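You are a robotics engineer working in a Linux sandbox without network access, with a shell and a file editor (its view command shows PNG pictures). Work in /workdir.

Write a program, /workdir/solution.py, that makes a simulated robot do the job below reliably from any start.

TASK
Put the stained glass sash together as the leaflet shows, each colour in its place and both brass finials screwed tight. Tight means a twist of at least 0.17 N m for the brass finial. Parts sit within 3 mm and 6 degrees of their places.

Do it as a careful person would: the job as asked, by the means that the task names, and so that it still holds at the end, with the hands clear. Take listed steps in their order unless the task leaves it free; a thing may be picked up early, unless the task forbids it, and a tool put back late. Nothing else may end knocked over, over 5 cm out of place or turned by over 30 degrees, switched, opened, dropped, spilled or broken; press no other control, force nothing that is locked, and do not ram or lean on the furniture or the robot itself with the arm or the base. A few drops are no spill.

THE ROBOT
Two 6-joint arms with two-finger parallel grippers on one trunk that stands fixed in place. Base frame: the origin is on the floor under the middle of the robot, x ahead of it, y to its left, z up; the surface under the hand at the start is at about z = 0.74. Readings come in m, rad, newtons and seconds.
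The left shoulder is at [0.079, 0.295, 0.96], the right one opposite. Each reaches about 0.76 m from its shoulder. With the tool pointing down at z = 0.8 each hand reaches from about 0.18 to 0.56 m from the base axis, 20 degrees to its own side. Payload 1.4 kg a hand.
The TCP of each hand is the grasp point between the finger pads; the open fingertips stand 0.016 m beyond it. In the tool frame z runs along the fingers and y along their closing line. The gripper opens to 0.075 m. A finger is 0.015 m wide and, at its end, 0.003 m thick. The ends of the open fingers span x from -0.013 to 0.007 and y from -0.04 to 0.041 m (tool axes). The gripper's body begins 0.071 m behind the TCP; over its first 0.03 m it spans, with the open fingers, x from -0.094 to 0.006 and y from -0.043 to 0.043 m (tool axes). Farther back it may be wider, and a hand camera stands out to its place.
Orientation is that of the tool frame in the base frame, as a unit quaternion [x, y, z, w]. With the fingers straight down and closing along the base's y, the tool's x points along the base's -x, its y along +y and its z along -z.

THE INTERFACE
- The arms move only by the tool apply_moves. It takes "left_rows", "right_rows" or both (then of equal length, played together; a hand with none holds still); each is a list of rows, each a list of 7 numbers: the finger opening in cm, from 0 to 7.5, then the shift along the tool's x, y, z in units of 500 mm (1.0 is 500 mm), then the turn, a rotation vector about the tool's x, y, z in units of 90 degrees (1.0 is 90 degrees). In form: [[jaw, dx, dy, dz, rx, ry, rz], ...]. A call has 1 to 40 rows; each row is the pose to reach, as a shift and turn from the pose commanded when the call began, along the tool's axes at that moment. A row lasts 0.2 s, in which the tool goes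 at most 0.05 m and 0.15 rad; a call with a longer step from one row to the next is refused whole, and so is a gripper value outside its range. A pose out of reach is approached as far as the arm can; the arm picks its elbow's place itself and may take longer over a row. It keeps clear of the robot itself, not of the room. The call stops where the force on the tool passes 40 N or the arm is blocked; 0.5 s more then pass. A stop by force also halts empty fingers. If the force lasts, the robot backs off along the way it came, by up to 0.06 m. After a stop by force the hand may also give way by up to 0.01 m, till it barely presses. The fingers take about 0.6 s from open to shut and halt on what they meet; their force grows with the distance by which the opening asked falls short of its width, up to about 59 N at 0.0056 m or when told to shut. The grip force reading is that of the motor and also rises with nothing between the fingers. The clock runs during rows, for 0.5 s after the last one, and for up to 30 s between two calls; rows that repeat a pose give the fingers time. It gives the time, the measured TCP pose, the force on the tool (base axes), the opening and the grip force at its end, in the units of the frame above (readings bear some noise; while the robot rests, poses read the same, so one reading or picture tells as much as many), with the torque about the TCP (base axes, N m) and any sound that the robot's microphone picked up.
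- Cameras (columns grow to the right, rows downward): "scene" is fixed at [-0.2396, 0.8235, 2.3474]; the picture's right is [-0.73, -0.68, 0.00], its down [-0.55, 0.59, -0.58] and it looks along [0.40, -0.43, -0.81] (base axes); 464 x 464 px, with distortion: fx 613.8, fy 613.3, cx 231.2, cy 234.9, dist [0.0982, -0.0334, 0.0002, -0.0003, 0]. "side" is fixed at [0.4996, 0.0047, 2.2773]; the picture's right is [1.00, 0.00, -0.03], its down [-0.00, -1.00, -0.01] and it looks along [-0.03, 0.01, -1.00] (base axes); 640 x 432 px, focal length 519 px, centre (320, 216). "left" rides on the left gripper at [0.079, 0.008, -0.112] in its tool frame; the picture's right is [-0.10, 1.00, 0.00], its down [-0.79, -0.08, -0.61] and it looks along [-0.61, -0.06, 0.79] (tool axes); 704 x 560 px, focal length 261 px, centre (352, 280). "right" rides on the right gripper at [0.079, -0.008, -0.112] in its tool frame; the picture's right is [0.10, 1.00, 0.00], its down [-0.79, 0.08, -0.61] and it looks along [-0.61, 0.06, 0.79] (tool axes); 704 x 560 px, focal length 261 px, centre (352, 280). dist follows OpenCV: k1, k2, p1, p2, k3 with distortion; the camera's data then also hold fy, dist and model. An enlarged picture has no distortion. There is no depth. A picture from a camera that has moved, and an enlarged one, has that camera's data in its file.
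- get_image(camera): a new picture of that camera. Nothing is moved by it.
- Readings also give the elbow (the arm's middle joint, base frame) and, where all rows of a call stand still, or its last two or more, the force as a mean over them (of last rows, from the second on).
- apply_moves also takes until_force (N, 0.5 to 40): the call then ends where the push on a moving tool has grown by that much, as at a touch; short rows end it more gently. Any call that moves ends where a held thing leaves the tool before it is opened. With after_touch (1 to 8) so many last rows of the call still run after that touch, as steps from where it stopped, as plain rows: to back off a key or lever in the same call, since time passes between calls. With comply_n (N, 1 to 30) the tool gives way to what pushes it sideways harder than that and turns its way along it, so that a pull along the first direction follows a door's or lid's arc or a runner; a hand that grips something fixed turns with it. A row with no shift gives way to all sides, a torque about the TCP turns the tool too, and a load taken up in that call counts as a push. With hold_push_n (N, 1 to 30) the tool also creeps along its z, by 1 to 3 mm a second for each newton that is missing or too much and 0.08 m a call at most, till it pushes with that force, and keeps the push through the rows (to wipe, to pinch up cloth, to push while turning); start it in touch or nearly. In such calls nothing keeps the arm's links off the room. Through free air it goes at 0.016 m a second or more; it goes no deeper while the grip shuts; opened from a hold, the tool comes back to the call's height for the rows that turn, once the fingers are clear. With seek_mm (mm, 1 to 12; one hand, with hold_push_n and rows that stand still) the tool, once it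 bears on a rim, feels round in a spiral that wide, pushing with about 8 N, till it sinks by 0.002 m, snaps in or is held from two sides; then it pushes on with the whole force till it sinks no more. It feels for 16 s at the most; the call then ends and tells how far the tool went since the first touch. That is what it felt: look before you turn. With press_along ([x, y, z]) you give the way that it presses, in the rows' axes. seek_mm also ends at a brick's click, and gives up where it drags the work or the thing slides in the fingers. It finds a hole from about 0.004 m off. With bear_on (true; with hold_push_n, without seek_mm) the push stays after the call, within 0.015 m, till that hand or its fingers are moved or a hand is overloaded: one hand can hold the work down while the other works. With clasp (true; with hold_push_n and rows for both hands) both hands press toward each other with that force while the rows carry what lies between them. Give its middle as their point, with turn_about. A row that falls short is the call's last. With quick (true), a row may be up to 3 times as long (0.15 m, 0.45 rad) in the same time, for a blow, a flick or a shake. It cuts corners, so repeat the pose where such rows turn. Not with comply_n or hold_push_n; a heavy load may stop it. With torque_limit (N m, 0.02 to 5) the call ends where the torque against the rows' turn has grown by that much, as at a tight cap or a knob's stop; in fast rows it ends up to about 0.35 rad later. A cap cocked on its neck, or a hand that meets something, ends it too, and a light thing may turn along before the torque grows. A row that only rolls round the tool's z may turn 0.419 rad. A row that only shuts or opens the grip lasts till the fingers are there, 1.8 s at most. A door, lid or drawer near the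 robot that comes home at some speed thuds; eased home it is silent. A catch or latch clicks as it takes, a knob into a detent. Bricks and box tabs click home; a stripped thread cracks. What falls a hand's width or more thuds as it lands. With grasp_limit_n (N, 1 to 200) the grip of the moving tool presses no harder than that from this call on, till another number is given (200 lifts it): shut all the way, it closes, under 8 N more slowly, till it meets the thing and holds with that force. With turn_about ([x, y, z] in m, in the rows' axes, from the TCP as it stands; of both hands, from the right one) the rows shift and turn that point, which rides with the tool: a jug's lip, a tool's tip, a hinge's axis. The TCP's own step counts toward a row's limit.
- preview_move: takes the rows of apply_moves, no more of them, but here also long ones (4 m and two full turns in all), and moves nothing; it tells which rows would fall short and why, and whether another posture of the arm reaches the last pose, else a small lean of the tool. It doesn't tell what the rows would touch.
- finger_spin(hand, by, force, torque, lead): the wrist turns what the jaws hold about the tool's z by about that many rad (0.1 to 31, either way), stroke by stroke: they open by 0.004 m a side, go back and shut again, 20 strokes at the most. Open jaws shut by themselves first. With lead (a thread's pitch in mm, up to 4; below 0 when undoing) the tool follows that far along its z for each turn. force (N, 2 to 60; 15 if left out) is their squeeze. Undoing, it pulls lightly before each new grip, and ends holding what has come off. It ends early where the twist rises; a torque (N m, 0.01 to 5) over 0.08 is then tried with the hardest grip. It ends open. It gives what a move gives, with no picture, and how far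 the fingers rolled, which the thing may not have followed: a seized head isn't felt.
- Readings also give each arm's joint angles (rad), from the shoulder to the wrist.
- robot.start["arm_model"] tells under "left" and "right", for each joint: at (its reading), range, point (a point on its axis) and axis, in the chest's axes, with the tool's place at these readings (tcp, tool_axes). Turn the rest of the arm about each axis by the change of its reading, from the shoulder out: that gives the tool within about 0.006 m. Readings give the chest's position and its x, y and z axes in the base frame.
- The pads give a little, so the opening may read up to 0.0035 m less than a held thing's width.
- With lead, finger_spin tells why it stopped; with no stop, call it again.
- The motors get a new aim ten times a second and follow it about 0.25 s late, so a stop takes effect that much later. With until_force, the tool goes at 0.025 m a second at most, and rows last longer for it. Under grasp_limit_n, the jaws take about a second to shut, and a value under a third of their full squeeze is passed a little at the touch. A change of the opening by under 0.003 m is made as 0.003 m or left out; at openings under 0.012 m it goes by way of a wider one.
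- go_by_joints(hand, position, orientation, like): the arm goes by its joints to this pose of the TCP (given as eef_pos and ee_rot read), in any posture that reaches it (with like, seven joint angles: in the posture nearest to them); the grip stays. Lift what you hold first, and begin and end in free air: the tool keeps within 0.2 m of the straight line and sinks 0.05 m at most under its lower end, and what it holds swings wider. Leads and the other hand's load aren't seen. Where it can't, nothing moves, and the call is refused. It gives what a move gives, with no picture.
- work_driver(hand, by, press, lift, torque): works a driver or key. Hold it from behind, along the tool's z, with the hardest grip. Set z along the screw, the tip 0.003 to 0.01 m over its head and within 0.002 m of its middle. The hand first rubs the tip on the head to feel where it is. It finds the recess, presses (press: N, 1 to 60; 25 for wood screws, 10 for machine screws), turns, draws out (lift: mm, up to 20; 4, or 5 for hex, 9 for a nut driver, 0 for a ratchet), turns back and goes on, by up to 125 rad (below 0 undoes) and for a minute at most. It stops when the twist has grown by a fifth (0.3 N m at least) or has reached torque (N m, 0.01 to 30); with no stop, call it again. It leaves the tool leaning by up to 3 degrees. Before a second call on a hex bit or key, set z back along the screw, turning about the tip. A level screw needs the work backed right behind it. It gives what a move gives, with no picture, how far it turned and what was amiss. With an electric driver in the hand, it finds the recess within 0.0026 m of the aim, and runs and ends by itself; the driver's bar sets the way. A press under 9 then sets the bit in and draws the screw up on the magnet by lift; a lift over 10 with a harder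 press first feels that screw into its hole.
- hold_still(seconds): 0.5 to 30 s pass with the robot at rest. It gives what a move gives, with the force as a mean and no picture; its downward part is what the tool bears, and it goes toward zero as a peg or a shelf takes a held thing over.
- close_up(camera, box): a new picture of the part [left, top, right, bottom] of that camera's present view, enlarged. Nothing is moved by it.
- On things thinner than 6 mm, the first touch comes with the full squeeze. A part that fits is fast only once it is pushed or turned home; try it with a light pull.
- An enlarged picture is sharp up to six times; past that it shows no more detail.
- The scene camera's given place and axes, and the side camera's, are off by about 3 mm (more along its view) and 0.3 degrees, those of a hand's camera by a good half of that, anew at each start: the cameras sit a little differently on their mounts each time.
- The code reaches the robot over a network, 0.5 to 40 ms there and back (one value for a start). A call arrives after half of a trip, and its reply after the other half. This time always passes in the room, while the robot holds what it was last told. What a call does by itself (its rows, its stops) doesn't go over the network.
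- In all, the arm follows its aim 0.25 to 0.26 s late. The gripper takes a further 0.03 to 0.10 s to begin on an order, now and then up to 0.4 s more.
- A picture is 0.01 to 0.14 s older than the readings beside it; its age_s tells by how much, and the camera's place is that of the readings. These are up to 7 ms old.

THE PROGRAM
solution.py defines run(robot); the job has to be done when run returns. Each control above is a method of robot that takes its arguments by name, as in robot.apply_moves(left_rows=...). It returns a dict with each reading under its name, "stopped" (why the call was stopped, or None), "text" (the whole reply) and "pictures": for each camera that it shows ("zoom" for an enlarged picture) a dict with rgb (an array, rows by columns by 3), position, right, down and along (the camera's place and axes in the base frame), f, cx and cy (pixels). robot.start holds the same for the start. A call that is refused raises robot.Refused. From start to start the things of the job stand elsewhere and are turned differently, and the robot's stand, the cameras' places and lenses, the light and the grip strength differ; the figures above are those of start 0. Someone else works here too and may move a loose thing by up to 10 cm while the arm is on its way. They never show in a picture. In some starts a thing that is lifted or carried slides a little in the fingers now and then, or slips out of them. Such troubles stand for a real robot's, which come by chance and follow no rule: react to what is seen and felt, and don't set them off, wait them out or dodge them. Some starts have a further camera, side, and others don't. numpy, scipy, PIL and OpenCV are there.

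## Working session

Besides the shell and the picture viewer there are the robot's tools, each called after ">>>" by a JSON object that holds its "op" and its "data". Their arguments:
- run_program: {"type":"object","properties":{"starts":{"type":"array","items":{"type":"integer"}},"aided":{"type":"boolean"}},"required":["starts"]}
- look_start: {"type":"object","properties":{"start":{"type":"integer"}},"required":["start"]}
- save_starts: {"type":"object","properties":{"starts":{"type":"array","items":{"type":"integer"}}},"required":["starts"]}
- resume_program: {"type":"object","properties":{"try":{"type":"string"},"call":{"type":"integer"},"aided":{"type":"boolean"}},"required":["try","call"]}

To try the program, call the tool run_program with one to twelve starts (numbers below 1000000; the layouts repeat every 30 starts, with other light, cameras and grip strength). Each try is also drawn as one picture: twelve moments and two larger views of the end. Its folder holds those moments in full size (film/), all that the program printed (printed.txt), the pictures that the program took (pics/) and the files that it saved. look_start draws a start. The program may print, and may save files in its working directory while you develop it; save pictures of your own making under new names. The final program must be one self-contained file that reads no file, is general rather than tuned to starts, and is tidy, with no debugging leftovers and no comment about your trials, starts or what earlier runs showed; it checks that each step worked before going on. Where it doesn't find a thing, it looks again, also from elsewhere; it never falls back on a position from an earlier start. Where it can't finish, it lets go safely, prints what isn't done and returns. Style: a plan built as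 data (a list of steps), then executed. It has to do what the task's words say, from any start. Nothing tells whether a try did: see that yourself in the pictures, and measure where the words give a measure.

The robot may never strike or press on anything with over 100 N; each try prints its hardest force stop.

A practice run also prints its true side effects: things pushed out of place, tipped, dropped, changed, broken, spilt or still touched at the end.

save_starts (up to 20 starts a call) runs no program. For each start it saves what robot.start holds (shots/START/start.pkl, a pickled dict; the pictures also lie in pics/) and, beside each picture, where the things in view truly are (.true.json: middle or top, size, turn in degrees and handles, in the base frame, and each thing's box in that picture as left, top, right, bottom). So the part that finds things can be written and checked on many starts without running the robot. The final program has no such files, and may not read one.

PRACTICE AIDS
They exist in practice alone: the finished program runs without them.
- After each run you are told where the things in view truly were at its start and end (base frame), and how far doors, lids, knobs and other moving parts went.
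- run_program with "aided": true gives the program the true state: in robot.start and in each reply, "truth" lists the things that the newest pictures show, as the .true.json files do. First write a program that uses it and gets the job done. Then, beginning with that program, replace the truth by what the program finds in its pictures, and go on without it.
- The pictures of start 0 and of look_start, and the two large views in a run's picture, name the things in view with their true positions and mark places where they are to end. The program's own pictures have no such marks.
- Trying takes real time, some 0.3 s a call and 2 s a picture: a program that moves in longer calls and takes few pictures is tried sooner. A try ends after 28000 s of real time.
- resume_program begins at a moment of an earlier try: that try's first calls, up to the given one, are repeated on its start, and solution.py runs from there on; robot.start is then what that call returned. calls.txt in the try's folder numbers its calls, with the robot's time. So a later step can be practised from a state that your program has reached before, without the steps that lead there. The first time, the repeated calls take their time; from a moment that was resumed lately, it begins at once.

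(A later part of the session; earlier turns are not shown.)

```bash
cd /workdir; cat src/d_arm.py src/e_scene.py
```

```text
# ---------------------------------------------------------------------------------------------------------------------
# An arm. Its true pose differs from the readings by joint offsets, sag and play, all of which the filter learns, and its
# joints trail their aim by their friction, which each move allows for.

FRICTION = np.array([3.5, 11, 8, 6.5, 7.5, 7]) / 1000
SMALLEST_STEP = np.array([0.4, 4, 3, 3, 4, 4]) / 1000
PLAY = np.array([2.4, 0, 0, 0, 1.3, 1]) / 1000
SAG = np.array([0, 1.5, 2, 10, 10, 10]) / 1000
ARM_DOUBT = np.r_[[0.03] * 6, SAG * 0.6, PLAY * 0.5, [8 * MM, 3 * MM, 3 * MM], doubt(3, 0.5)]
DRIFT_DOUBT = doubt(1.2, 0.3)
JOINT_MARGIN = np.array([0.05, 0.05, 0.32, 0.03, 0.3, 0.05])
STIFFNESS = np.array([80, 80, 80, 40, 12, 12])
OPEN = 0.075


class Stopped(Trouble):
    """A move ended before its time."""


def strides(hand, path):
    """The length of each step of a path of joint angles, with a turn of 3 rad counting as a metre."""
    tools = chain(hand, path)[:, 6]
    steps = inverse(tools[:-1]) @ tools[1:]
    turns = np.maximum(Rotation.from_matrix(steps[:, :3, :3]).magnitude(), np.abs(np.diff(path, axis=0)).max(axis=1))
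    return np.maximum(np.linalg.norm(steps[:, :3, 3], axis=1), turns / 3) + 1e-9


class Arm:
    def __init__(self, robot, filter_, hand):
        self.robot, self.filter, self.hand, self.other, self.remembered, self.burden = robot, filter_, hand, None, {}, []
        self.places, self.drift = filter_.extend(ARM_DOUBT), filter_.extend(DRIFT_DOUBT)
        self.q, self.slack = np.delete(robot.start[hand + "_joint angles"], 2), np.zeros(6)
        self.read(robot.start)
        self.aim, self.jaw, self.lags, self.astray = self.q, OPEN, np.array([-FRICTION, FRICTION]), True
        self.camera = Camera(filter_, hand, self, robot.start["pictures"][hand], doubt(1.3, 0.2))

    def __str__(self):
        return self.hand + " hand"

    def read(self, reply):
        """Takes the joint angles from a reply, refined by the tool's position, which is given more finely."""
        q = np.delete(reply[self.hand + "_joint angles"], 2)
        links = chain(self.hand, q)
        J = (adjoint(shift(-links[6, :3, 3])) @ joint_twists(self.hand, links))[:3]
        q += J.T @ np.linalg.solve(J @ J.T + 0.02 * np.eye(3), reply[self.hand + "_eef_pos"] - links[6, :3, 3])
        keep = np.exp(-np.linalg.norm(q - self.q) / 0.4)
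        self.filter.fade(self.drift, keep, (1 - keep ** 2) * np.diag(DRIFT_DOUBT ** 2))
        self.slack = np.clip(self.slack + (q - self.q) / np.maximum(PLAY, 1e-6), -1, 1)
        self.q, self.width, self.reply = q, reply[self.hand + "_grip_width"], reply

    def call(self, control, **arguments):
        """Calls a control of the robot and reads both arms, as the idle one creeps, too."""
        try:
            reply = getattr(self.robot, control)(**arguments)
        except self.robot.Refused as refusal:
            raise Trouble(f"a move of the {self} was refused: {refusal}") from refusal
        self.read(reply)
        self.other.read(reply)
        return reply

    def errors(self, q):
        """What has to be added to read joint angles, and the errors of the base's and of the tool's pose."""
        offset, sag, play, base, tool = np.split(self.filter.mean[self.places], [6, 12, 18, 21])
        joints = offset + (SAG + sag) * gravity_load(self.hand, chain(self.hand, q), ARM_MASSES + self.burden) - (PLAY + play) * self.slack
        return joints, shift(base), as_pose(tool + self.filter.mean[self.drift])

    def links(self, q):
        joints, base, tool = self.errors(q)
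        links = base @ chain(self.hand, q + joints)
        links[..., 6, :, :] = links[..., 6, :, :] @ tool
        return links

    def present(self):
        """The true poses of the links as the arm stands."""
        key = self.q.tobytes() + self.filter.mean[self.places.start:self.drift.stop].tobytes()
        if key not in self.remembered:
            self.remembered = {key: self.links(self.q)}
        return self.remembered[key]

    def pose(self):
        return self.present()[6]

    def jacobian(self):
        tool, joints = adjoint(self.pose()), joint_twists(self.hand, self.present())
        J = np.zeros((6, len(self.filter.mean)))
        load = gravity_load(self.hand, self.present(), ARM_MASSES + self.burden)
        J[:, self.places] = np.hstack([joints, joints * load, -joints * self.slack, np.eye(6, 3), tool])
        J[:, self.drift] = tool
        return J

    def solve(self, T, margin=1.0):
        """The read joint angles at which the tool truly is at T; NaN where the arm can't get there."""
        _, base, tool = self.errors(self.q)
        q = joints_for(self.hand, inverse(base) @ T @ inverse(tool))
        reached = ~np.isnan(q).any(axis=-1)
        q[reached] -= self.errors(q[reached])[0]
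        inside = np.all((q > JOINT_LOW + margin * JOINT_MARGIN) & (q < JOINT_HIGH - margin * JOINT_MARGIN), axis=-1)
        return np.where(inside[..., None], q, np.nan)

    def balls(self, q=None):
        """The balls that make up the arm as it stands, or in another posture."""
        hand, links = hand_balls(self.width), self.present() if q is None else self.links(q)
        return np.vstack([np.column_stack([apply(links[6], hand[:, :3]), hand[:, 3]]), np.column_stack(arm_balls(links))])

    def send(self, aims, **options):
        """Moves the aim through these joint angles, a row for each."""
        starts = np.vstack([self.aim, aims[:-1]])
        counts = np.ceil(strides(self.hand, np.vstack([self.aim, aims])) / (0.14 if options.get("quick") else 0.047)).astype(int)
        aims = np.vstack([np.linspace(start, aim, count + 1)[1:] for start, aim, count in zip(starts, aims, counts)])
        for part in np.array_split(aims, (len(aims) + 39) // 40):
            steps = inverse(chain(self.hand, self.aim)[6]) @ chain(self.hand, part)[:, 6]
            rows = [[100 * self.jaw, *(as_twist(step) / np.repeat([0.5, np.pi / 2], 3)).tolist()] for step in steps]
            self.call("apply_moves", **{self.hand + "_rows": rows}, **options)
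            self.aim = part[-1]
            if self.reply["stopped"]:
                self.aim, self.astray = self.q, True
                raise Stopped(f"the {self} was stopped: {self.reply['stopped']}")

    def resume(self):
        """After a stop the aim isn't known exactly; a move by the joints, in free air, sets it anew."""
        T = chain(self.hand, self.q)[6]
        self.aim = self.q
        self.call("go_by_joints", hand=self.hand, position=T[:3, 3].tolist(), like=np.insert(self.q, 2, 0).tolist(),
                  orientation=Rotation.from_matrix(T[:3, :3]).as_quat().tolist())
        self.astray = False

    def follow(self, path, pace, learn=True, **options):
        """Goes along a path of joint angles from where the arm is, by about pace a row at the most."""
        path = np.vstack([self.q, path])
        effort = np.r_[0, np.cumsum(strides(self.hand, path))]
        count = int(np.ceil(effort[-1] / pace)) + 2 * (effort[-1] > 2 * pace)
        speeds = np.minimum(1, np.minimum(np.arange(count) + 1, count - np.arange(count)) / 2.5)
        stations = np.column_stack([np.interp(np.cumsum(speeds) / speeds.sum() * effort[-1], effort, joint) for joint in path.T])
        droop = gravity_load(self.hand, chain(self.hand, stations), self.burden) / STIFFNESS
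        start, lag, aims = self.q, self.aim - self.q + droop[0], stations - droop
        for aim, step in zip(aims, np.diff(stations, axis=0, prepend=[start])):
            lag = np.clip(lag + 8 * step, *self.lags)
            aim += lag
        self.send(np.clip(aims, JOINT_LOW + 0.005, JOINT_HIGH - 0.005), **options)
        if learn:
            way = stations[-1] - stations[max(0, count - 4)] if count > 3 else stations[-1] - start
            asked = np.array([way < -SMALLEST_STEP, way > SMALLEST_STEP])
            self.lags += asked * 0.4 * np.clip(self.aim - self.q + droop[-1] - self.lags, -FRICTION, FRICTION)
            self.lags = self.lags.mean(axis=0) + np.outer([-1, 1], np.maximum(np.diff(self.lags, axis=0)[0] / 2, 0.5 * FRICTION))

    def trace(self, tools, pace, learn=True, **options):
        """Goes through poses of the tool."""
        path = self.solve(tools, margin=0.2)
        if np.isnan(path[-1]).any():
            raise Trouble(f"the {self} can't reach that far")
        self.follow(path[~np.isnan(path).any(axis=1)], pace, learn, **options)

    def glide(self, T, pace=0.012, learn=True):
        """Goes in a straight line."""
        self.trace(between(self.pose(), T, 12), pace, learn)

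    def steer(self, T, point=(0, 0, 0), yaw_weight=0.04, pace=0.004, learn=True):
        """Takes a short step to T. Joints that would have too little to do stay; the others keep the point over its place."""
        here, there = apply(self.pose(), [point])[0], apply(T, [point])[0]
        weights = np.array([1, 1, 0.15, 0.04, 0.04, yaw_weight])
        error = weights * np.r_[there - here, as_twist(T @ inverse(self.pose()))[3:]]
        J = weights[:, None] * (adjoint(shift(-here)) @ joint_twists(self.hand, self.present()))
        free = np.ones(6, bool)
        for _ in range(3):
            step = np.linalg.solve((J * free).T @ (J * free) + 1e-5 * np.eye(6), (J * free).T @ error)
            free &= (np.abs(step) > SMALLEST_STEP) & (self.q + step > JOINT_LOW + FRICTION) & (self.q + step < JOINT_HIGH - FRICTION)
        if free.any():
            self.follow([self.q + free * (step + PLAY * (np.sign(step) - self.slack))], pace, learn)

    def press(self, force, point):
        """Pushes with a force at a point of the tool, for a moment, and lets the tool go where it is pushed."""
        at = apply(self.pose(), [point])[0]
        torques = (adjoint(shift(-at)) @ joint_twists(self.hand, self.present()))[:3].T @ force
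        rest = self.q - gravity_load(self.hand, self.present(), self.burden) / STIFFNESS + self.lags.mean(axis=0)
        self.send(rest + np.outer([0.5, 1, 1], torques / STIFFNESS))

    def miss(self, T, point=(0, 0, 0)):
        """The way that a point of the tool still has to go."""
        return apply(T, [point])[0] - apply(self.pose(), [point])[0]

    def grip(self, opening, force=200):
        self.jaw = min(opening, OPEN)
        self.send(self.aim[None], grasp_limit_n=force)


# ---------------------------------------------------------------------------------------------------------------------
# The scene: what stands where, what a ray meets, and how far a hand stays from it all.

FAR = 0.03
ROBOT_BODY = Solids([grid((-0.25, 0.187), (-0.415, 0.415), (0, 0.925)), grid((-0.2, 0.03), span(0.16), (0.9, 2)),
                     *[grid(span(0.12, 0.06), span(0.12, 0.3 * side), (0.9, 1.02)) for side in SIDE.values()]])


class Scene:
    def __init__(self, robot):
        self.filter, self.bodies, self.table = Filter(), [], None
        self.arms = [Arm(robot, self.filter, hand) for hand in SIDE]
        self.arms[0].other, self.arms[1].other = self.arms[::-1]

    def add(self, kind, carrier, local, sigma):
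        self.bodies.append(Body(self.filter, kind, carrier, local, sigma))
        return self.bodies[-1]

    def save(self):
        return self.filter.mean.copy(), self.filter.covariance.copy(), [(body, body.carrier, body.local) for body in self.bodies]

    def restore(self, saved):
        self.filter.mean, self.filter.covariance, self.bodies = saved[0].copy(), saved[1].copy(), [body for body, _, _ in saved[2]]
        for body, carrier, local in saved[2]:
            body.carrier, body.local = carrier, local

    def all(self, kind):
        return [body for body in self.bodies if body.kind == kind]

    def held(self, arm):
        return next((body for body in self.bodies if body.carrier is arm), None)

    def poses(self, without=()):
        """Where the bodies stand, leaving out some of them with all that they carry."""
        return {body: body.pose() for body in self.bodies if not any(body.rides_on(other) for other in without)}

    def inside_table(self, points):
        """How far within the table's rim points lie."""
        if self.table is None:
            return np.ones(points.shape[:-1])
        return -(points[..., :2] @ self.table[:, :2].T + self.table[:, 2]).max(axis=-1)

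    def cast(self, camera, rays):
        """How far each ray from a camera gets, as a multiple of the ray, and the material that it meets."""
        origin = camera.pose()[:3, 3]
        nearest = (TABLE_Z - 2 * MM - origin[2]) / np.minimum(rays[:, 2], -1e-6)
        material = np.where(self.inside_table(origin + nearest[:, None] * rays) > 0, TABLE, UNKNOWN)
        if not len(rays):
            return nearest, material
        for body, T in self.poses().items():
            ball = np.r_[apply(T, [body.shape.centre])[0], body.shape.radius]
            near = np.flatnonzero((ball_hits(origin, rays, ball[None]) < nearest) | (np.linalg.norm(ball[:3] - origin) < ball[3]))
            if len(near):
                t = body.shape.hits(apply(inverse(T), [origin])[0], rays[near] @ T[:3, :3])
                material[near[t < nearest[near]]] = body.shape.material
                nearest[near] = np.minimum(nearest[near], t)
        for arm in self.arms:
            balls = arm.balls()
            balls[:, 3] += 1.5 * MM if arm.camera is camera else 3 * MM
            t = ball_hits(origin, rays, balls[np.linalg.norm(balls[:, :3] - origin, axis=1) > balls[:, 3] + 0.02])
            material[t < nearest] = UNKNOWN
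            nearest = np.minimum(nearest, t)
        return nearest, material


def gaps(points, radii, standing):
    """For each set of balls (sets x balls x 3), the least gap to the standing bodies; FAR at the most."""
    least = np.full(len(points), FAR)
    radii = np.broadcast_to(radii, points.shape[:2])
    low = np.nonzero(points[..., 2] - radii < max([apply(T, b.shape.box)[:, 2].max() for b, T in standing.items()], default=0) + FAR)
    sets, points, radii = low[0], points[low], radii[low]
    for body, T in standing.items():
        box = apply(T, body.shape.box)
        near = np.flatnonzero(np.abs(points[:, 1] - box[:, 1].mean()) < np.ptp(box[:, 1]) / 2 + radii + FAR)
        near = near[np.all(np.abs(points[near] - box.mean(axis=0)) < np.ptp(box, axis=0) / 2 + radii[near, None] + FAR, axis=1)]
        if len(near):
            np.minimum.at(least, sets[near], body.shape.rough.distance(apply(inverse(T), points[near])) - radii[near])
    return least


def hand_gaps(arm, q, opening, standing, table_allowance=0.0):
    """For each posture, the least gap between the arm and the bodies, the table or the robot's own body."""
    links, hand = arm.links(q), hand_balls(opening)
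    centres, radii = arm_balls(links)
    points, radii = np.concatenate([apply(links[:, 6], hand[:, :3]), centres], axis=1), np.r_[hand[:, 3], radii]
    coarse = np.flatnonzero((hand[:, 3] > 8 * MM) | (hand[:, 2] > 0.012))
    own = ROBOT_BODY.distance(points[:, coarse].reshape(-1, 3)).reshape(len(q), -1) - radii[coarse]
    table = points[..., 2] - radii - TABLE_Z + table_allowance
    return np.min([gaps(points, radii, standing), own.min(axis=1), table.min(axis=1)], axis=0)


def arm_gaps(arm, q, balls, load=np.zeros((0, 3))):
    """For each posture, the least gap between the arm with its load and the balls of the other arm."""
    links, hand = arm.links(q), np.vstack([hand_balls(OPEN), np.pad(load[::6], ((0, 0), (0, 1)), constant_values=0.02)])
    hand, balls = hand[hand[:, 3] > 6.5 * MM][::2], balls[balls[:, 3] > 6.5 * MM]
    centres, radii = arm_balls(links)
    points, radii = np.concatenate([apply(links[:, 6], hand[:, :3]), centres], axis=1), np.r_[hand[:, 3], radii]
    nearest = (cdist(points.reshape(-1, 3), balls[:, :3]) - balls[:, 3]).min(axis=1)
    return (nearest.reshape(len(q), -1) - radii).min(axis=1)


def load_points(scene, body):
    """Points on a body and on all that it carries, in its own axes."""
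    back = inverse(body.pose())
    return np.vstack([apply(back @ other.pose(), other.shape.skin) for other in scene.bodies if other.rides_on(body)])


def way_out(tools):
    """The direction in which a hand leaves a grasp: between straight up and straight back."""
    return unit(Z - tools[..., :3, 2])


def shortest_route(nodes, checked, is_open):
    """The shortest route from the first node to the second; a leg is checked only once a route takes it."""
    lengths = cdist(nodes, nodes) + 0.1
    for _ in range(80):
        for leg, free in checked.items():
            lengths[leg] = lengths[leg[::-1]] = lengths[leg] if free else 0
        before = dijkstra(lengths, indices=1, return_predecessors=True)[1]
        if before[0] < 0:
            break
        route = [0]
        while route[-1] != 1:
            route.append(before[route[-1]])
        for leg in zip(route, route[1:]):
            if leg not in checked:
                checked[leg] = is_open(*nodes[list(leg)])
            if not checked[leg]:
                break
        else:
            return nodes[route]
    return None


def find_path(scene, arm, goal):
    """A path of joint angles to the goal that keeps a margin from everything, or as much of it as its ends do."""
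    held, balls, random = scene.held(arm), arm.other.balls(), np.random.default_rng(0)
    standing = scene.poses([held] if held else [])
    load = apply(held.relative(), load_points(scene, held)) if held else np.zeros((0, 3))

    def room(q):
        least = np.minimum(hand_gaps(arm, q, arm.width, standing), arm_gaps(arm, q, balls, load) - 0.02)
        if held:
            points = apply(arm.links(q)[:, 6], load)
            own = ROBOT_BODY.distance(points.reshape(-1, 3)).reshape(len(q), -1).min(axis=1)
            least = np.min([least, gaps(points, 0, standing), own, points[..., 2].min(axis=1) - TABLE_Z], axis=0)
        return least

    def line(a, b):
        return np.linspace(a, b, int(np.abs(b - a) @ [30, 30, 25, 18, 18, 10]) + 2)[1:]

    def is_free(q):
        needed = np.min([room_there + 0.06 * np.linalg.norm(q - end, axis=1) for end, room_there in ends], axis=0)
        return room(q) > np.minimum(margin, needed)

    def scatter(middles, spread):
        samples = middles + spread * random.normal(size=middles.shape) * [0.7, 0.7, 0.7, 0.7, 0.5, 0.7]
        return np.clip(samples, JOINT_LOW + JOINT_MARGIN, JOINT_HIGH - JOINT_MARGIN)

    def climb(q):
        for spread in np.linspace(0.04, 0.16, 9):
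            near = scatter(np.tile(q, (30, 1)), spread)
            q = near[np.argmax(8 * room(near) + arm.links(near)[:, 6, 2, 3])]
            yield q

    nodes = np.array([arm.q, goal])
    ends, tools = list(zip(nodes, room(nodes) - 2 * MM)), arm.links(nodes)[:, 6]
    more = np.vstack([arm.solve(shift(length * way) @ tools) for length in (0.03, 0.06, 0.12) for way in (Z, way_out(tools))])
    for margin in (0.02, 0.012, 0.006):
        checked = {}
        for spread in (0.15, 0.3, 0.5):
            more = more[~np.isnan(more).any(axis=1)]
            nodes = np.vstack([nodes, more[is_free(more)] if len(more) else more])
            route = shortest_route(nodes, checked, lambda a, b: is_free(line(a, b)).all())
            if route is not None:
                return np.vstack([line(a, b) for a, b in zip(route, route[1:])])
            middles = arm.q + random.uniform(size=(30, 1)) * (goal - arm.q) - spread * np.array([0, 1, 0.3, 0, 0, 0])
            more = np.vstack([*climb(arm.q), *climb(goal), scatter(middles, spread)])
        nodes = nodes[:2]
    raise Trouble(f"the {arm} finds no free way")
```

```bash
cd /workdir; cat src/g_grasps.py src/h_hands.py
```

```text
# ---------------------------------------------------------------------------------------------------------------------
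# Grasps: poses of the tool in a part's axes. A rough grasp isn't square to the part; it serves only to fetch it nearer.

Grasps = namedtuple("Grasps", "poses points widths openings costs rough")
FINGERTIP, PADS = np.array([1.5, 0, 16]) * MM, np.zeros(3)
MASSES = {"frame": 0.38, "rail": 0.11, "upright": 0.04, "finial": 0.07, "bar": 0.01, "pane": 0.05}


def grasp_family(width, points, tilts, yaws=(0, 180), leans=(0,), best_tilt=0, by=FINGERTIP, cost=0.0, rough_opening=None,
                 axes=np.eye(4)):
    """Grasps that bring the tool's point 'by' to one of the points (mm); a tilt turns the fingers away from the camera."""
    angles = grid(yaws, tilts, leans)
    point, (yaw, tilt, lean) = np.repeat(points, len(angles), axis=0), np.tile(angles.T, len(points))
    poses = shift(point * MM) @ turn(Z, yaw * DEG) @ turn(X, lean * DEG) @ turn(Y, np.pi - tilt * DEG) @ shift(-by)
    each = np.ones(len(poses))
    return Grasps(inverse(axes) @ poses, apply(inverse(axes), point * MM), width * MM * each, (rough_opening or width + 16) * MM * each,
                  cost + ((tilt - best_tilt) / 45) ** 2 + (lean / 12) ** 2, each * bool(rough_opening) > 0)


def joined(*families):
    return Grasps(*map(np.concatenate, zip(*families)))


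def chosen(grasps, which):
    return Grasps(*(field[which] for field in grasps))


def askew(angle):
    return angle, -angle, 180 + angle, 180 - angle


def make_grasps():
    stiles, shaft, tilts = grid((-134.5, 134.5), [0], (70, 105, 140)), grid([0], [0], (75, 95, 115, 135)), np.arange(-30, 51, 5)
    pane = grasp_family(4, grid(np.arange(-24, 25, 3), [0], [54]), np.arange(-15, 31, 5), best_tilt=10)
    return {
        "upright": joined(grasp_family(24, shaft, np.arange(-55, 56, 10), best_tilt=25, by=PADS),
                          grasp_family(20, shaft, np.arange(-55, 56, 10), (90, 270), best_tilt=25, by=PADS, cost=0.1)),
        "cross bar": joined(grasp_family(20, grid(np.arange(-18, 19, 6), [0], [7.5]), tilts, best_tilt=10),
                            grasp_family(20, [[0, 0, 7.5]], tilts[2::2], leans=(-17, -9, 9, 17), cost=1, rough_opening=33),
                            grasp_family(20, [[0, 0, 7.5]], tilts[6::2], askew(20), (-9, 0, 9), cost=2, rough_opening=46),
                            grasp_family(20, [[0, 0, 7]], tilts[6::2], askew(40), cost=4, rough_opening=66)),
        "head rail": grasp_family(30, grid(np.arange(-90, 91, 15), [0], [6]), np.arange(-20, 41, 10)),
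        "finial": grasp_family(24, [[0, 0, 4]], [0], np.arange(0, 360, 15)),
        "lying finial": joined(*[grasp_family(24, [[-1.5, 0, 15]], tilts, yaws, by=FINGERTIP / 2, axes=FINIAL_LYING, **options)
                                 for yaws, options in (((0, 180), {}), (askew(15), dict(cost=1, rough_opening=44)),
                                                       (askew(30), dict(cost=2, rough_opening=46)))],
                               grasp_family(32, [[7, 0, 15]], tilts, (90, 270) + askew(75), by=FINGERTIP / 2, axes=FINIAL_LYING,
                                            cost=3, rough_opening=52)),
        "frame": joined(grasp_family(40, grid(np.arange(-30, 31, 15), [0], [13]), np.arange(-10, 31, 10)),
                        grasp_family(27, stiles, np.arange(-10, 71, 10), (90, 270), best_tilt=30, by=PADS, cost=0.5),
                        grasp_family(24, stiles, np.arange(0, 71, 10), best_tilt=30, by=PADS, cost=3)),
        "rack": grasp_family(19.8, grid((-20, 0, 20), (-RACK_PITCH, 0, RACK_PITCH), [11]), np.arange(-20, 31, 10),
                             leans=(-8, -4, 0, 4, 8)),
        **{name + " pane": pane for name in GLASS}}


GRASPS = make_grasps()
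FINIAL_GRASP = GRASPS["finial"].poses[0]


def is_lying(T):
    return T[2, 2] < 0.7


def grasps_of(body, T):
    return GRASPS["lying finial" if body.kind == "finial" and is_lying(T) else body.kind]


def posture_costs(q):
    """Grows near the ends of the joints; infinite for postures out of reach."""
    tight = np.maximum(0, [0.75 - q[..., 2], 4 * (q[..., 3] - 1.42), np.abs(q[..., 5]) - 1.75])
    return np.nan_to_num(2 * tight.sum(axis=0), nan=np.inf, posinf=np.inf)


def reach_costs(arm, T, grasps, standing, lift):
    """For each grasp, the cost of taking or leaving a body at T and of lifting it from there; infinite where that fails."""
    tools = T @ grasps.poses
    out = way_out(tools)
    q = arm.solve(shift(np.array([0 * out, 0.02 * out, 0.045 * out, 0 * out + lift * Z])) @ tools)
    costs = posture_costs(q).max(axis=0)
    for opening in np.unique(grasps.openings):
        k = np.flatnonzero(np.isfinite(costs) & (grasps.openings == opening))
        for posture in q:
            k = k[np.isfinite(costs[k])]
            if len(k):
                gap = hand_gaps(arm, posture[k], opening, standing, table_allowance=2 * MM)
                costs[k] += np.where(gap > 2.5 * MM, 100 * np.maximum(0, 6 * MM - gap), np.inf)
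    return costs


# ---------------------------------------------------------------------------------------------------------------------
# Looking and moving about.

REST = np.array([-0.6, -0.1, 1.3, 1.45, np.pi / 2, 0])
TRAVEL_PACE = 0.042


class Lost(Trouble):
    def __init__(self, body):
        super().__init__(f"the {body} isn't where it was")
        self.body = body


def corners(*bodies):
    return np.vstack([apply(body.pose(), body.shape.box) for body in bodies])


def unsettle(body, mm):
    """Allows that a body has shifted by about so many mm: between the fingers, with its holder, or on the table."""
    if isinstance(body.carrier, Arm):
        body.loosen(doubt([mm, 0.1 * mm, mm], [0.2 * mm, 1.2 * mm, 0.2 * mm]), inverse(body.relative()))
    elif body.carrier:
        body.loosen(doubt([0.3, 0.2, 0.1], 0.2))
        unsettle(body.carrier, mm)
    else:
        body.loosen(table_doubt(body.pose(), mm, min(mm * 0.05 / body.shape.radius, 30)))


class Hands:
    def __init__(self, robot):
        self.robot, self.scene = robot, Scene(robot)
        self.arms = self.scene.arms

    def picture(self, camera, points=None, border=0.02):
        """A view from a camera, enlarged to the points and a border round them."""
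        whole = camera.whole
        corner, size = np.zeros(2), whole.size
        if points is not None:
            pixels, depths = whole.project(points)
            reach = border * whole.f / max(depths.min(), 0.05)
            low, high = np.clip([pixels.min(axis=0) - reach, pixels.max(axis=0) + reach], 0, whole.size)
            size = whole.size * np.clip(np.max((high - low) / whole.size), 1 / 6, 1)
            corner = np.clip((low + high - size) / 2, 0, whole.size - size)
        if size[0] > 0.8 * whole.size[0] and camera.carrier:
            reply, name = self.robot.get_image(camera=camera.kind), camera.kind
        else:
            reply, name = self.robot.close_up(camera=camera.kind, box=np.r_[corner, corner + size].astype(int).tolist()), "zoom"
        return View(reply["pictures"][name], camera)

    def locate(self, bodies, arms, spots=None, leeway=0.7, needed=1.0):
        """Looks at bodies, or at spots of them, and corrects the model. They are expected to have shifted by a leeway (mm)."""
        scene = self.scene
        views = [self.picture(arm.camera, spot) for arm in arms for spot in spots or [corners(*bodies)]]
        before, tried = scene.save(), []
        for mm in (leeway, 4, 11):
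            for body in bodies:
                unsettle(body, mm)
            supports = fit(scene, views, scene.bodies)
            shares = [certainty(supports, body) for body in bodies]
            tried.append((np.mean(shares) - 0.1 * len(tried) - 9 * (min(shares) < needed), shares, scene.save()))
            scene.restore(before)
            if min(shares) > 2:
                break
        _, shares, after = max(tried, key=lambda result: result[0])
        if min(shares) < needed:
            raise Lost(bodies[np.argmin(shares)])
        scene.restore(after)

    def travel(self, arm, goal, alone=False):
        """Goes to a posture through free air; the other arm makes way if it has to."""
        other = arm.other
        if np.isnan(goal).any():
            raise Trouble(f"the {arm} can't reach that far")
        if arm.astray:
            arm.resume()
        way = np.linspace(arm.q, goal, 8)[1:]
        if not alone and arm_gaps(arm, way, other.balls()).min() < 0.04 and not self.scene.held(other):
            self.travel(other, REST, alone=True)
        arm.follow(find_path(self.scene, arm, goal), TRAVEL_PACE)

    def withdraw(self, arm, way):
        """Backs an open hand off in a straight line till nothing is between its fingers."""
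        tools = shift(np.arange(0.02, 0.15, 0.01)[:, None] * way) @ arm.pose()
        q = arm.solve(tools, margin=0.4)
        reached = ~np.isnan(q).any(axis=1)
        if reached.any():
            clear = hand_gaps(arm, q[reached], 0, self.scene.poses()) > 0.015
            arm.glide(tools[reached][clear.argmax() if clear.any() else -1])

    def watch(self, arm, points, busy=(), along=None, distances=(0.25, 0.3, 0.35, 0.42)):
        """Brings a hand's camera to where it sees the points, best along a line, clear of the other arm's busy postures."""
        scene, other, target = self.scene, arm.other, points.mean(axis=0)
        heading, dip, distance, roll, aside = grid(np.arange(0, 360, 15) * DEG, np.array([15, 30, 45, 60, 80]) * DEG, distances,
                                                   (-0.9, -0.45, 0, 0.45, 0.9), (0, 15 * DEG)).T
        eyes = shift(target) @ turn(Z, heading) @ turn(Y, np.pi / 2 + dip) @ shift(-distance[:, None] * Z)
        q = arm.solve(eyes @ turn(Z, roll) @ turn(Y, aside) @ shift(-arm.camera.local[:3, 3]), margin=1.5)
        q = np.vstack([q[~np.isnan(q).any(axis=1)], arm.q])
        cameras = arm.links(q)[:, 6] @ arm.camera.local
        sights = apply(inverse(cameras), [target])[:, 0]
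        costs = 3 * np.linalg.norm(sights, axis=1) + 0.15 * np.linalg.norm(q - arm.q, axis=1) + 0.2 * np.any(q != arm.q, axis=1)
        costs[(unit(sights) @ unit(np.array([0, -0.45, 1])) < 0.93) | (sights[:, 2] < 0.8 * min(distances) - 0.03)] = np.inf
        if along is not None:
            costs += 2 * (1 - (unit(target - cameras[:, :3, 3]) @ along) ** 2)
        hiding, standing = other.balls(), scene.poses()
        balls = np.vstack([hiding, *[other.balls(posture) for posture in busy if not np.isnan(posture).any()]])
        for k in np.argsort(costs)[:np.isfinite(costs).sum()]:
            eye = cameras[k, :3, 3]
            if (np.mean(ball_hits(eye, points - eye, hiding) > 1) > 0.7 and arm_gaps(arm, q[k][None], balls)[0] > 0.035
                    and hand_gaps(arm, q[k][None], arm.width, standing)[0] > 0.02):
                if k < len(q) - 1:
                    self.travel(arm, q[k], alone=True)
                return [arm]
        return []
```

```bash
cd /workdir; cat src/i_plan.py
```

```text
# ---------------------------------------------------------------------------------------------------------------------
# The steps of the leaflet. A part's seat lies at x along the frame and z above the table. The other numbers are heights
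# over the seat: at 'entry' the part first meets the frame, at 'inside' it can't catch on anything any more, and from
# 'fall' on it may be let go, where the wedge-shaped fingers can't follow it down between the uprights. All in mm.

Step = namedtuple("Step", "kind x z entry inside fall")
STEPS = [
    *[Step("upright", x, 9, 17, 9, 0) for x in (-MORTISE_X, MORTISE_X)],
    *[Step(colour + " pane", x, 26, 137, 129, 48) for colour, x in (("blue", BAY_X), ("red", 0), ("blue", -BAY_X))],
    *[Step("cross bar", x, 86.7, 76.3, 68, 30) for x in (-BAY_X, 0, BAY_X)],
    *[Step(colour + " pane", x, 97.4, 65.6, 58, 0) for colour, x in (("yellow", BAY_X), ("green", 0), ("yellow", -BAY_X))],
    Step("head rail", 0, STILE_TOP, 32, 3.5, 0),
    *[Step("finial", x, STILE_TOP + 20, 12, 8.5, 0) for x in (-STUD_X, STUD_X)],
]
FLIPS = turn(Z, [0, np.pi])


def seat_of(step, height=0.0):
    return shift([step.x * MM, 0, step.z * MM + height])


# ---------------------------------------------------------------------------------------------------------------------
# Planning, on tables of poses: which hand takes a part and how, and what has to be moved first to bring it in reach.

Carry = namedtuple("Carry", "body arm grasp goal cost")
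Placed = namedtuple("Placed", "shape name")
LEVEL_LOADS, FIXTURES = ("frame", "rack"), ("rack", "block", "leaflet")


def slides(body, grasp):
    """Whether a load is slid over the table, as the grasp couldn't hold it level."""
    return body.kind in LEVEL_LOADS and grasp.widths < 0.025


def lift_of(body):
    return 0.024 if isinstance(body.carrier, Body) else 0.008


def moved(standing, body, T):
    """The poses after a body has been put at T, along with what it carries."""
    change = T @ inverse(standing[body])
    riders = [b for b, P in standing.items() if b is body or isinstance(b, Body) and b.rides_on(body)
              and np.allclose(inverse(standing[body]) @ P, inverse(body.pose()) @ b.pose(), atol=0.01)]
    return {**standing, **{b: change @ standing[b] for b in riders}}


def without(standing, body):
    return {b: T for b, T in standing.items() if not (isinstance(b, Body) and b.rides_on(body))}


def built_before(step):
    """The frame and the parts that are in it when a step begins, in the frame's axes."""
    return {Placed(SHAPES["frame"], None): np.eye(4), **{Placed(SHAPES[s.kind], s): seat_of(s) for s in STEPS[:STEPS.index(step)]}}


def lowest_heights(step, grasps, opening):
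    """For each grasp (in the seat's axes), how near to the seat the hand can bring the part; infinite if not near enough."""
    heights = np.r_[np.arange(0, step.fall + 1, 2), np.linspace(step.fall + 8, step.entry + 20, 3)] * MM
    built, hand = built_before(step), hand_balls(opening)
    free = np.ones(len(grasps), bool)
    lowest = np.full(len(grasps), np.inf)
    for height in heights[::-1]:
        free[free] = gaps(apply(seat_of(step, height) @ grasps[free], hand[:, :3]), hand[:, 3], built) > 1.5 * MM
        lowest[free & (height <= step.fall * MM)] = height
    return lowest


def stroke_angles(arm, seat):
    """The longest clockwise run of angles, 200 degrees at the most, at which a hand can hold a finial on its stud."""
    angles = np.arange(360, -360, -5) * DEG
    q = arm.solve(seat @ shift([[0 * Z], [0.036 * Z]]) @ turn(Z, angles) @ FINIAL_GRASP)
    able = np.flatnonzero(np.isfinite(posture_costs(q)).all(axis=0))
    run = max(np.split(able, np.flatnonzero(np.diff(able) > 1) + 1), key=len)
    spare = max(0, len(run) - 41) // 2
    return angles[run[spare:len(run) - spare]]


class Planner:
    def __init__(self, scene, frame):
        self.scene, self.frame, self.falls = scene, frame, {}
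        self.random, self.variety = np.random.default_rng(0), 0.0

    def taking_costs(self, arm, body, grasps, standing):
        """The cost of each grasp for taking a body; varied after a failure, so that another way gets its turn."""
        return reach_costs(arm, standing[body], grasps, standing, lift_of(body)) + self.random.uniform(0, self.variety, len(grasps.costs))

    def seat_costs(self, arm, step, site):
        """The cost of each grasp of the part, either way round, for setting it into the frame at that site."""
        grasps = GRASPS[step.kind]
        if step.kind == "finial":
            count = len(stroke_angles(arm, site @ seat_of(step)))
            return np.full((2, len(grasps.costs)), 41 / count - 1 if count > 15 else np.inf)
        poses = FLIPS[:, None] @ grasps.poses
        if step not in self.falls:
            self.falls[step] = lowest_heights(step, poses.reshape(-1, 4, 4), grasps.widths.max() + 4 * MM).reshape(2, -1)
        costs = np.where(grasps.rough, np.inf, grasps.costs + 80 * self.falls[step])
        able = np.isfinite(costs)
        heights = np.array([self.falls[step][able], np.full(able.sum(), (step.entry + 22) * MM)])
        q = arm.solve(site @ shift(heights[..., None] * Z) @ seat_of(step) @ poses[able], margin=1.3)
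        costs[able] += posture_costs(q).max(axis=0)
        return costs + {"head rail": 15 * np.abs(grasps.points[:, 0]), "upright": 8 * grasps.points[:, 2]}.get(step.kind, 0)

    def fitting(self, step, part, standing, arms=None):
        """The best way to take a part and set it into the frame, or None."""
        if is_lying(standing[part]) and part.kind == "finial":
            return None
        best = None
        for arm in arms or self.scene.arms:
            costs = self.seat_costs(arm, step, standing[self.frame])
            able = np.flatnonzero(np.isfinite(costs).any(axis=0))
            if len(able):
                costs = costs[:, able] + self.taking_costs(arm, part, chosen(GRASPS[part.kind], able), standing)
                flip, k = np.unravel_index(costs.argmin(), costs.shape)
                if costs[flip, k] < (best.cost if best else np.inf):
                    best = Carry(part, arm, chosen(GRASPS[part.kind], able[k]), FLIPS[flip], costs[flip, k])
        return best

    def level_path(self, arm, body, grasp, standing, goal):
        """Poses along which a heavy body can be carried level to the goal, or None."""
        start, others = standing[body], without(standing, body)
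        load, step = load_points(self.scene, body), as_twist(inverse(start) @ goal)
        for height, lead in itertools.product((0.001,) if slides(body, grasp) else (0.008, 0.045, 0.07, 0.1), (1, 2, 0.5)):
            share = np.linspace(0, 1, 25)
            poses = shift(height * Z) @ start @ shift(np.outer(share, step[:3])) @ turn(Z, share ** lead * step[5])
            q = arm.solve(poses @ grasp.poses)
            if np.isnan(q).any() or np.abs(np.diff(q, axis=0)).max() > 0.5:
                continue
            room = np.minimum(gaps(apply(poses, load), 0, others), hand_gaps(arm, q, grasp.widths, others))
            if np.all(room > np.minimum(0.014, np.minimum(room[0] + 0.05 * share, room[-1] + 0.05 * share[::-1]) - 2 * MM)):
                return poses
        return None

    def carrying(self, body, standing, goals, worth, tries=60, enough=3):
        """The best way to carry a body to one of the goals; worth(goal) gives the further cost of leaving it there."""
        grasps, takes = grasps_of(body, standing[body]), []
        for arm in self.scene.arms:
            costs = grasps.costs + self.taking_costs(arm, body, grasps, standing)
            if is_lying(standing[body]) and not is_lying(goals[0]):
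                costs[grasps.rough] = np.inf
            able = np.argsort(costs)[:min(40, np.isfinite(costs).sum())]
            if len(able):
                reach = np.isfinite(posture_costs(arm.solve(goals[:, None] @ grasps.poses[able[::1 + len(able) // 8]]))).any(axis=1)
                takes.append((arm, chosen(grasps, able), costs[able], reach))
        found = []
        for k in np.flatnonzero(np.any([reach for *_, reach in takes] or [[False]], axis=0))[:tries]:
            after = moved(standing, body, goals[k])
            ways = []
            for arm, able, costs, reach in takes:
                if reach[k]:
                    total = costs + reach_costs(arm, goals[k], able, after, 0.02)
                    ways += [Carry(body, arm, chosen(able, j), goals[k], total[j]) for j in np.flatnonzero(np.isfinite(total))]
            ways = sorted(ways, key=lambda way: way.cost)[:10]
            further = worth(goals[k]) if ways else np.inf
            way = np.isfinite(further) and next((way for way in ways if body.kind not in LEVEL_LOADS or
                                                 self.level_path(way.arm, body, way.grasp, standing, way.goal) is not None), None)
            if way:
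                found.append(way._replace(cost=way.cost + further))
                if len(found) >= enough:
                    break
        return min(found, key=lambda way: way.cost, default=None)

    def free_places(self, body, rests, worlds, margin):
        """Poses on the table that keep a margin from everything in each of these worlds; the handier ones first."""
        spots = grid(np.arange(0.24, 0.62, 0.02), np.arange(-0.56, 0.57, 0.02), [TABLE_Z])
        goals = shift(spots) @ turn(Z, self.random.uniform(0, 2 * np.pi, (4, len(spots))))
        goals = goals.reshape(-1, 4, 4) @ rests[self.random.integers(len(rests), size=4 * len(spots))]
        points = apply(goals, body.shape.skin[::1 + len(body.shape.skin) // 30])
        goals[:, 2, 3] += TABLE_Z - points[..., 2].min(axis=1)
        points[..., 2] = TABLE_Z + 4 * MM
        room = np.min([gaps(points, 0.02, without(world, body)) + 0.02 for world in worlds], axis=0)
        reach = np.min([np.abs(np.linalg.norm(goals[:, :2, 3] - arm_base(hand)[:2], axis=1) - 0.37) for hand in SIDE], axis=0)
        costs = 4 * reach - 20 * room + np.abs(goals[:, 1, 3]) + self.random.uniform(0, 0.4, len(goals))
        usable = np.flatnonzero((room > margin) & (self.scene.inside_table(points).min(axis=1) > 0.03))
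        return goals[usable[np.argsort(costs[usable])]]

    def fitting_cost(self, step, part, standing):
        way = self.fitting(step, part, standing)
        return way.cost if way else np.inf

    def errand(self, step, part, now, later):
        """A move, to be made now, that brings a part nearer to being fitted when the table looks as it will later."""
        if isinstance(part.carrier, Body):
            return self.rack_errand(step, part, now, later) if part.carrier.kind == "rack" else None

        def attempt(rests, worth, tries=60):
            goals = self.free_places(part, rests, [now, later], 0.022)
            return len(goals) and self.carrying(part, now, goals, worth, tries)

        def fit_from(goal):
            return self.fitting_cost(step, part, {**later, part: at_rest(part.kind, goal)})

        def handy(goal):
            grasps = grasps_of(part, goal)
            grasps = chosen(grasps, ~grasps.rough & (grasps.poses[:, 2, 2] < -0.4))
            return min(reach_costs(arm, goal, grasps, {**later, part: goal}, 0.02).min() + 10 * abs(goal[1, 3] - later[self.frame][1, 3])
                       for arm in self.scene.arms)

        if part.kind != "finial":
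            return attempt(np.eye(4)[None], fit_from) or attempt(np.eye(4)[None], handy)
        if not is_lying(now[part]):
            return attempt(np.eye(4)[None], fit_from)
        return attempt(turn(Y, np.array([0, 10, 20]) * DEG), fit_from, 150) or attempt(FINIAL_LYING[None], handy)

    def rack_errand(self, step, pane, now, later):
        rack = pane.carrier
        nearer, aside, yaw = grid(np.arange(-0.02, 0.17, 0.01), np.arange(-0.06, 0.061, 0.015), (-0.25, 0, 0.25)).T
        order = np.argsort(np.hypot(nearer, 1.3 * aside) + 0.05 * np.abs(yaw))
        goals = (shift(np.column_stack([-nearer, aside, 0 * yaw])) @ now[rack] @ turn(Z, yaw))[order]
        points = apply(goals, rack.shape.skin[::4])
        room = np.min([gaps(points, 0, without(world, rack)) for world in (now, later)], axis=0)
        goals = goals[(room > 0.012) & (self.scene.inside_table(points).min(axis=1) > 0.02)]
        seats = {arm: np.isfinite(self.seat_costs(arm, step, later[self.frame])).any(axis=0) for arm in self.scene.arms}
        grasps = pane.relative() @ GRASPS[pane.kind].poses
        goals = goals[np.any([(posture_costs(arm.solve(shift(0.024 * Z) @ goals[:, None] @ grasps[able][::3])) < 0.8).any(axis=1)
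                              for arm, able in seats.items() if able.any()] or [np.zeros(len(goals), bool)], axis=0)]
        return len(goals) and self.carrying(rack, now, goals, lambda goal: self.fitting_cost(step, pane, moved(later, rack, goal)), enough=1)

    def jobs(self, steps, standing):
        """Gives each step its part: of a kind, the farther left a part stands, the farther left its seat."""
        parts = {}
        for kind in {step.kind for step in steps}:
            loose = sorted((body for body in self.scene.all(kind) if body.carrier is not self.frame), key=lambda b: standing[b][1, 3])
            parts.update(zip(sorted((step for step in steps if step.kind == kind), key=lambda step: step.x), loose))
        return [(step, parts[step]) for step in steps]

    def preparation(self, site, jobs, now):
        """The moves that clear the site, bring the parts in reach and the frame to the site, and the steps left in doubt."""
        moves, framed = [], site is now[self.frame]
        outline = {Placed(self.frame.shape, "site"): site}
        errands = {part: 0 for _, part in jobs}
        while True:
            later, doubtful, move, blocked = {**now, self.frame: site}, 0, None, False
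            for step, part in jobs:
                in_the_way = not framed and gaps(apply(now[part], part.shape.skin)[None], 0, outline)[0] < 0.012
                if in_the_way or not self.fitting(step, part, later):
                    move = errands[part] < 3 and self.errand(step, part, now, later)
                    if move:
                        errands[part] += 1
                        break
                    doubtful, blocked = doubtful + 1, blocked or in_the_way
                later[part] = site @ seat_of(step)
            if not move and not framed:
                move = not blocked and self.carrying(self.frame, now, site @ FLIPS, lambda goal: 0)
                if not move:
                    return moves, len(jobs)
                framed = True
            if not move:
                return moves, doubtful
            moves.append(move)
            now = moved(now, move.body, site if move.body is self.frame else at_rest(move.body.kind, move.goal))

    def sites(self, standing):
        """Places for the frame, the most promising first."""
        x, y, yaw = grid(np.arange(0.33, 0.455, 0.01), np.arange(-0.1, 0.101, 0.0125), np.arange(70, 111, 10) * DEG).T
        sites = shift(np.column_stack([x, y, 0 * x + TABLE_Z])) @ turn(Z, yaw)
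        points = apply(sites, self.frame.shape.skin[self.frame.shape.skin[:, 2] < 0.01][::2])
        costs = 12 * np.abs(x - 0.37) + 6 * np.abs(y) + 1.5 * np.abs(yaw - np.pi / 2)
        costs[self.scene.inside_table(points).min(axis=1) < 0.02] = np.inf
        for body, T in without(standing, self.frame).items():
            if body.carrier is None:
                room = gaps(points, 0.02, {body: T}) + 0.02
                costs += np.where(room < 0.012, np.inf, 30 * (0.05 - room)) if body.kind in FIXTURES else 0.4 * (room < 0.012) + 0.3 * (room < 0.035)
        tried = np.zeros((0, 3))
        for k in np.argsort(costs)[:np.isfinite(costs).sum()]:
            if np.all(np.linalg.norm((tried - [x[k], y[k], yaw[k]]) * [1, 1, 0.12], axis=1) > 0.024):
                tried = np.vstack([tried, [x[k], y[k], yaw[k]]])
                yield sites[k]

    def serves(self, site):
        """Whether every seat is in reach with the frame at that site."""
        return all(min(self.seat_costs(arm, step, site).min() for arm in self.scene.arms) < np.inf for step in STEPS[::-1])

    def best_preparation(self, earlier_site):
        """A site for the frame, and the moves that make everything ready there."""
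        now, plans = self.scene.poses(), []
        for site in itertools.islice(filter(self.serves, itertools.chain([now[self.frame], earlier_site], self.sites(now))), 8):
            moves, doubtful = self.preparation(site, self.jobs(STEPS, now), now)
            plans.append((doubtful, site, moves))
            if not doubtful:
                break
        if not plans:
            raise Trouble("there is no room for the frame")
        return min(plans, key=lambda plan: plan[0])[1:]
```

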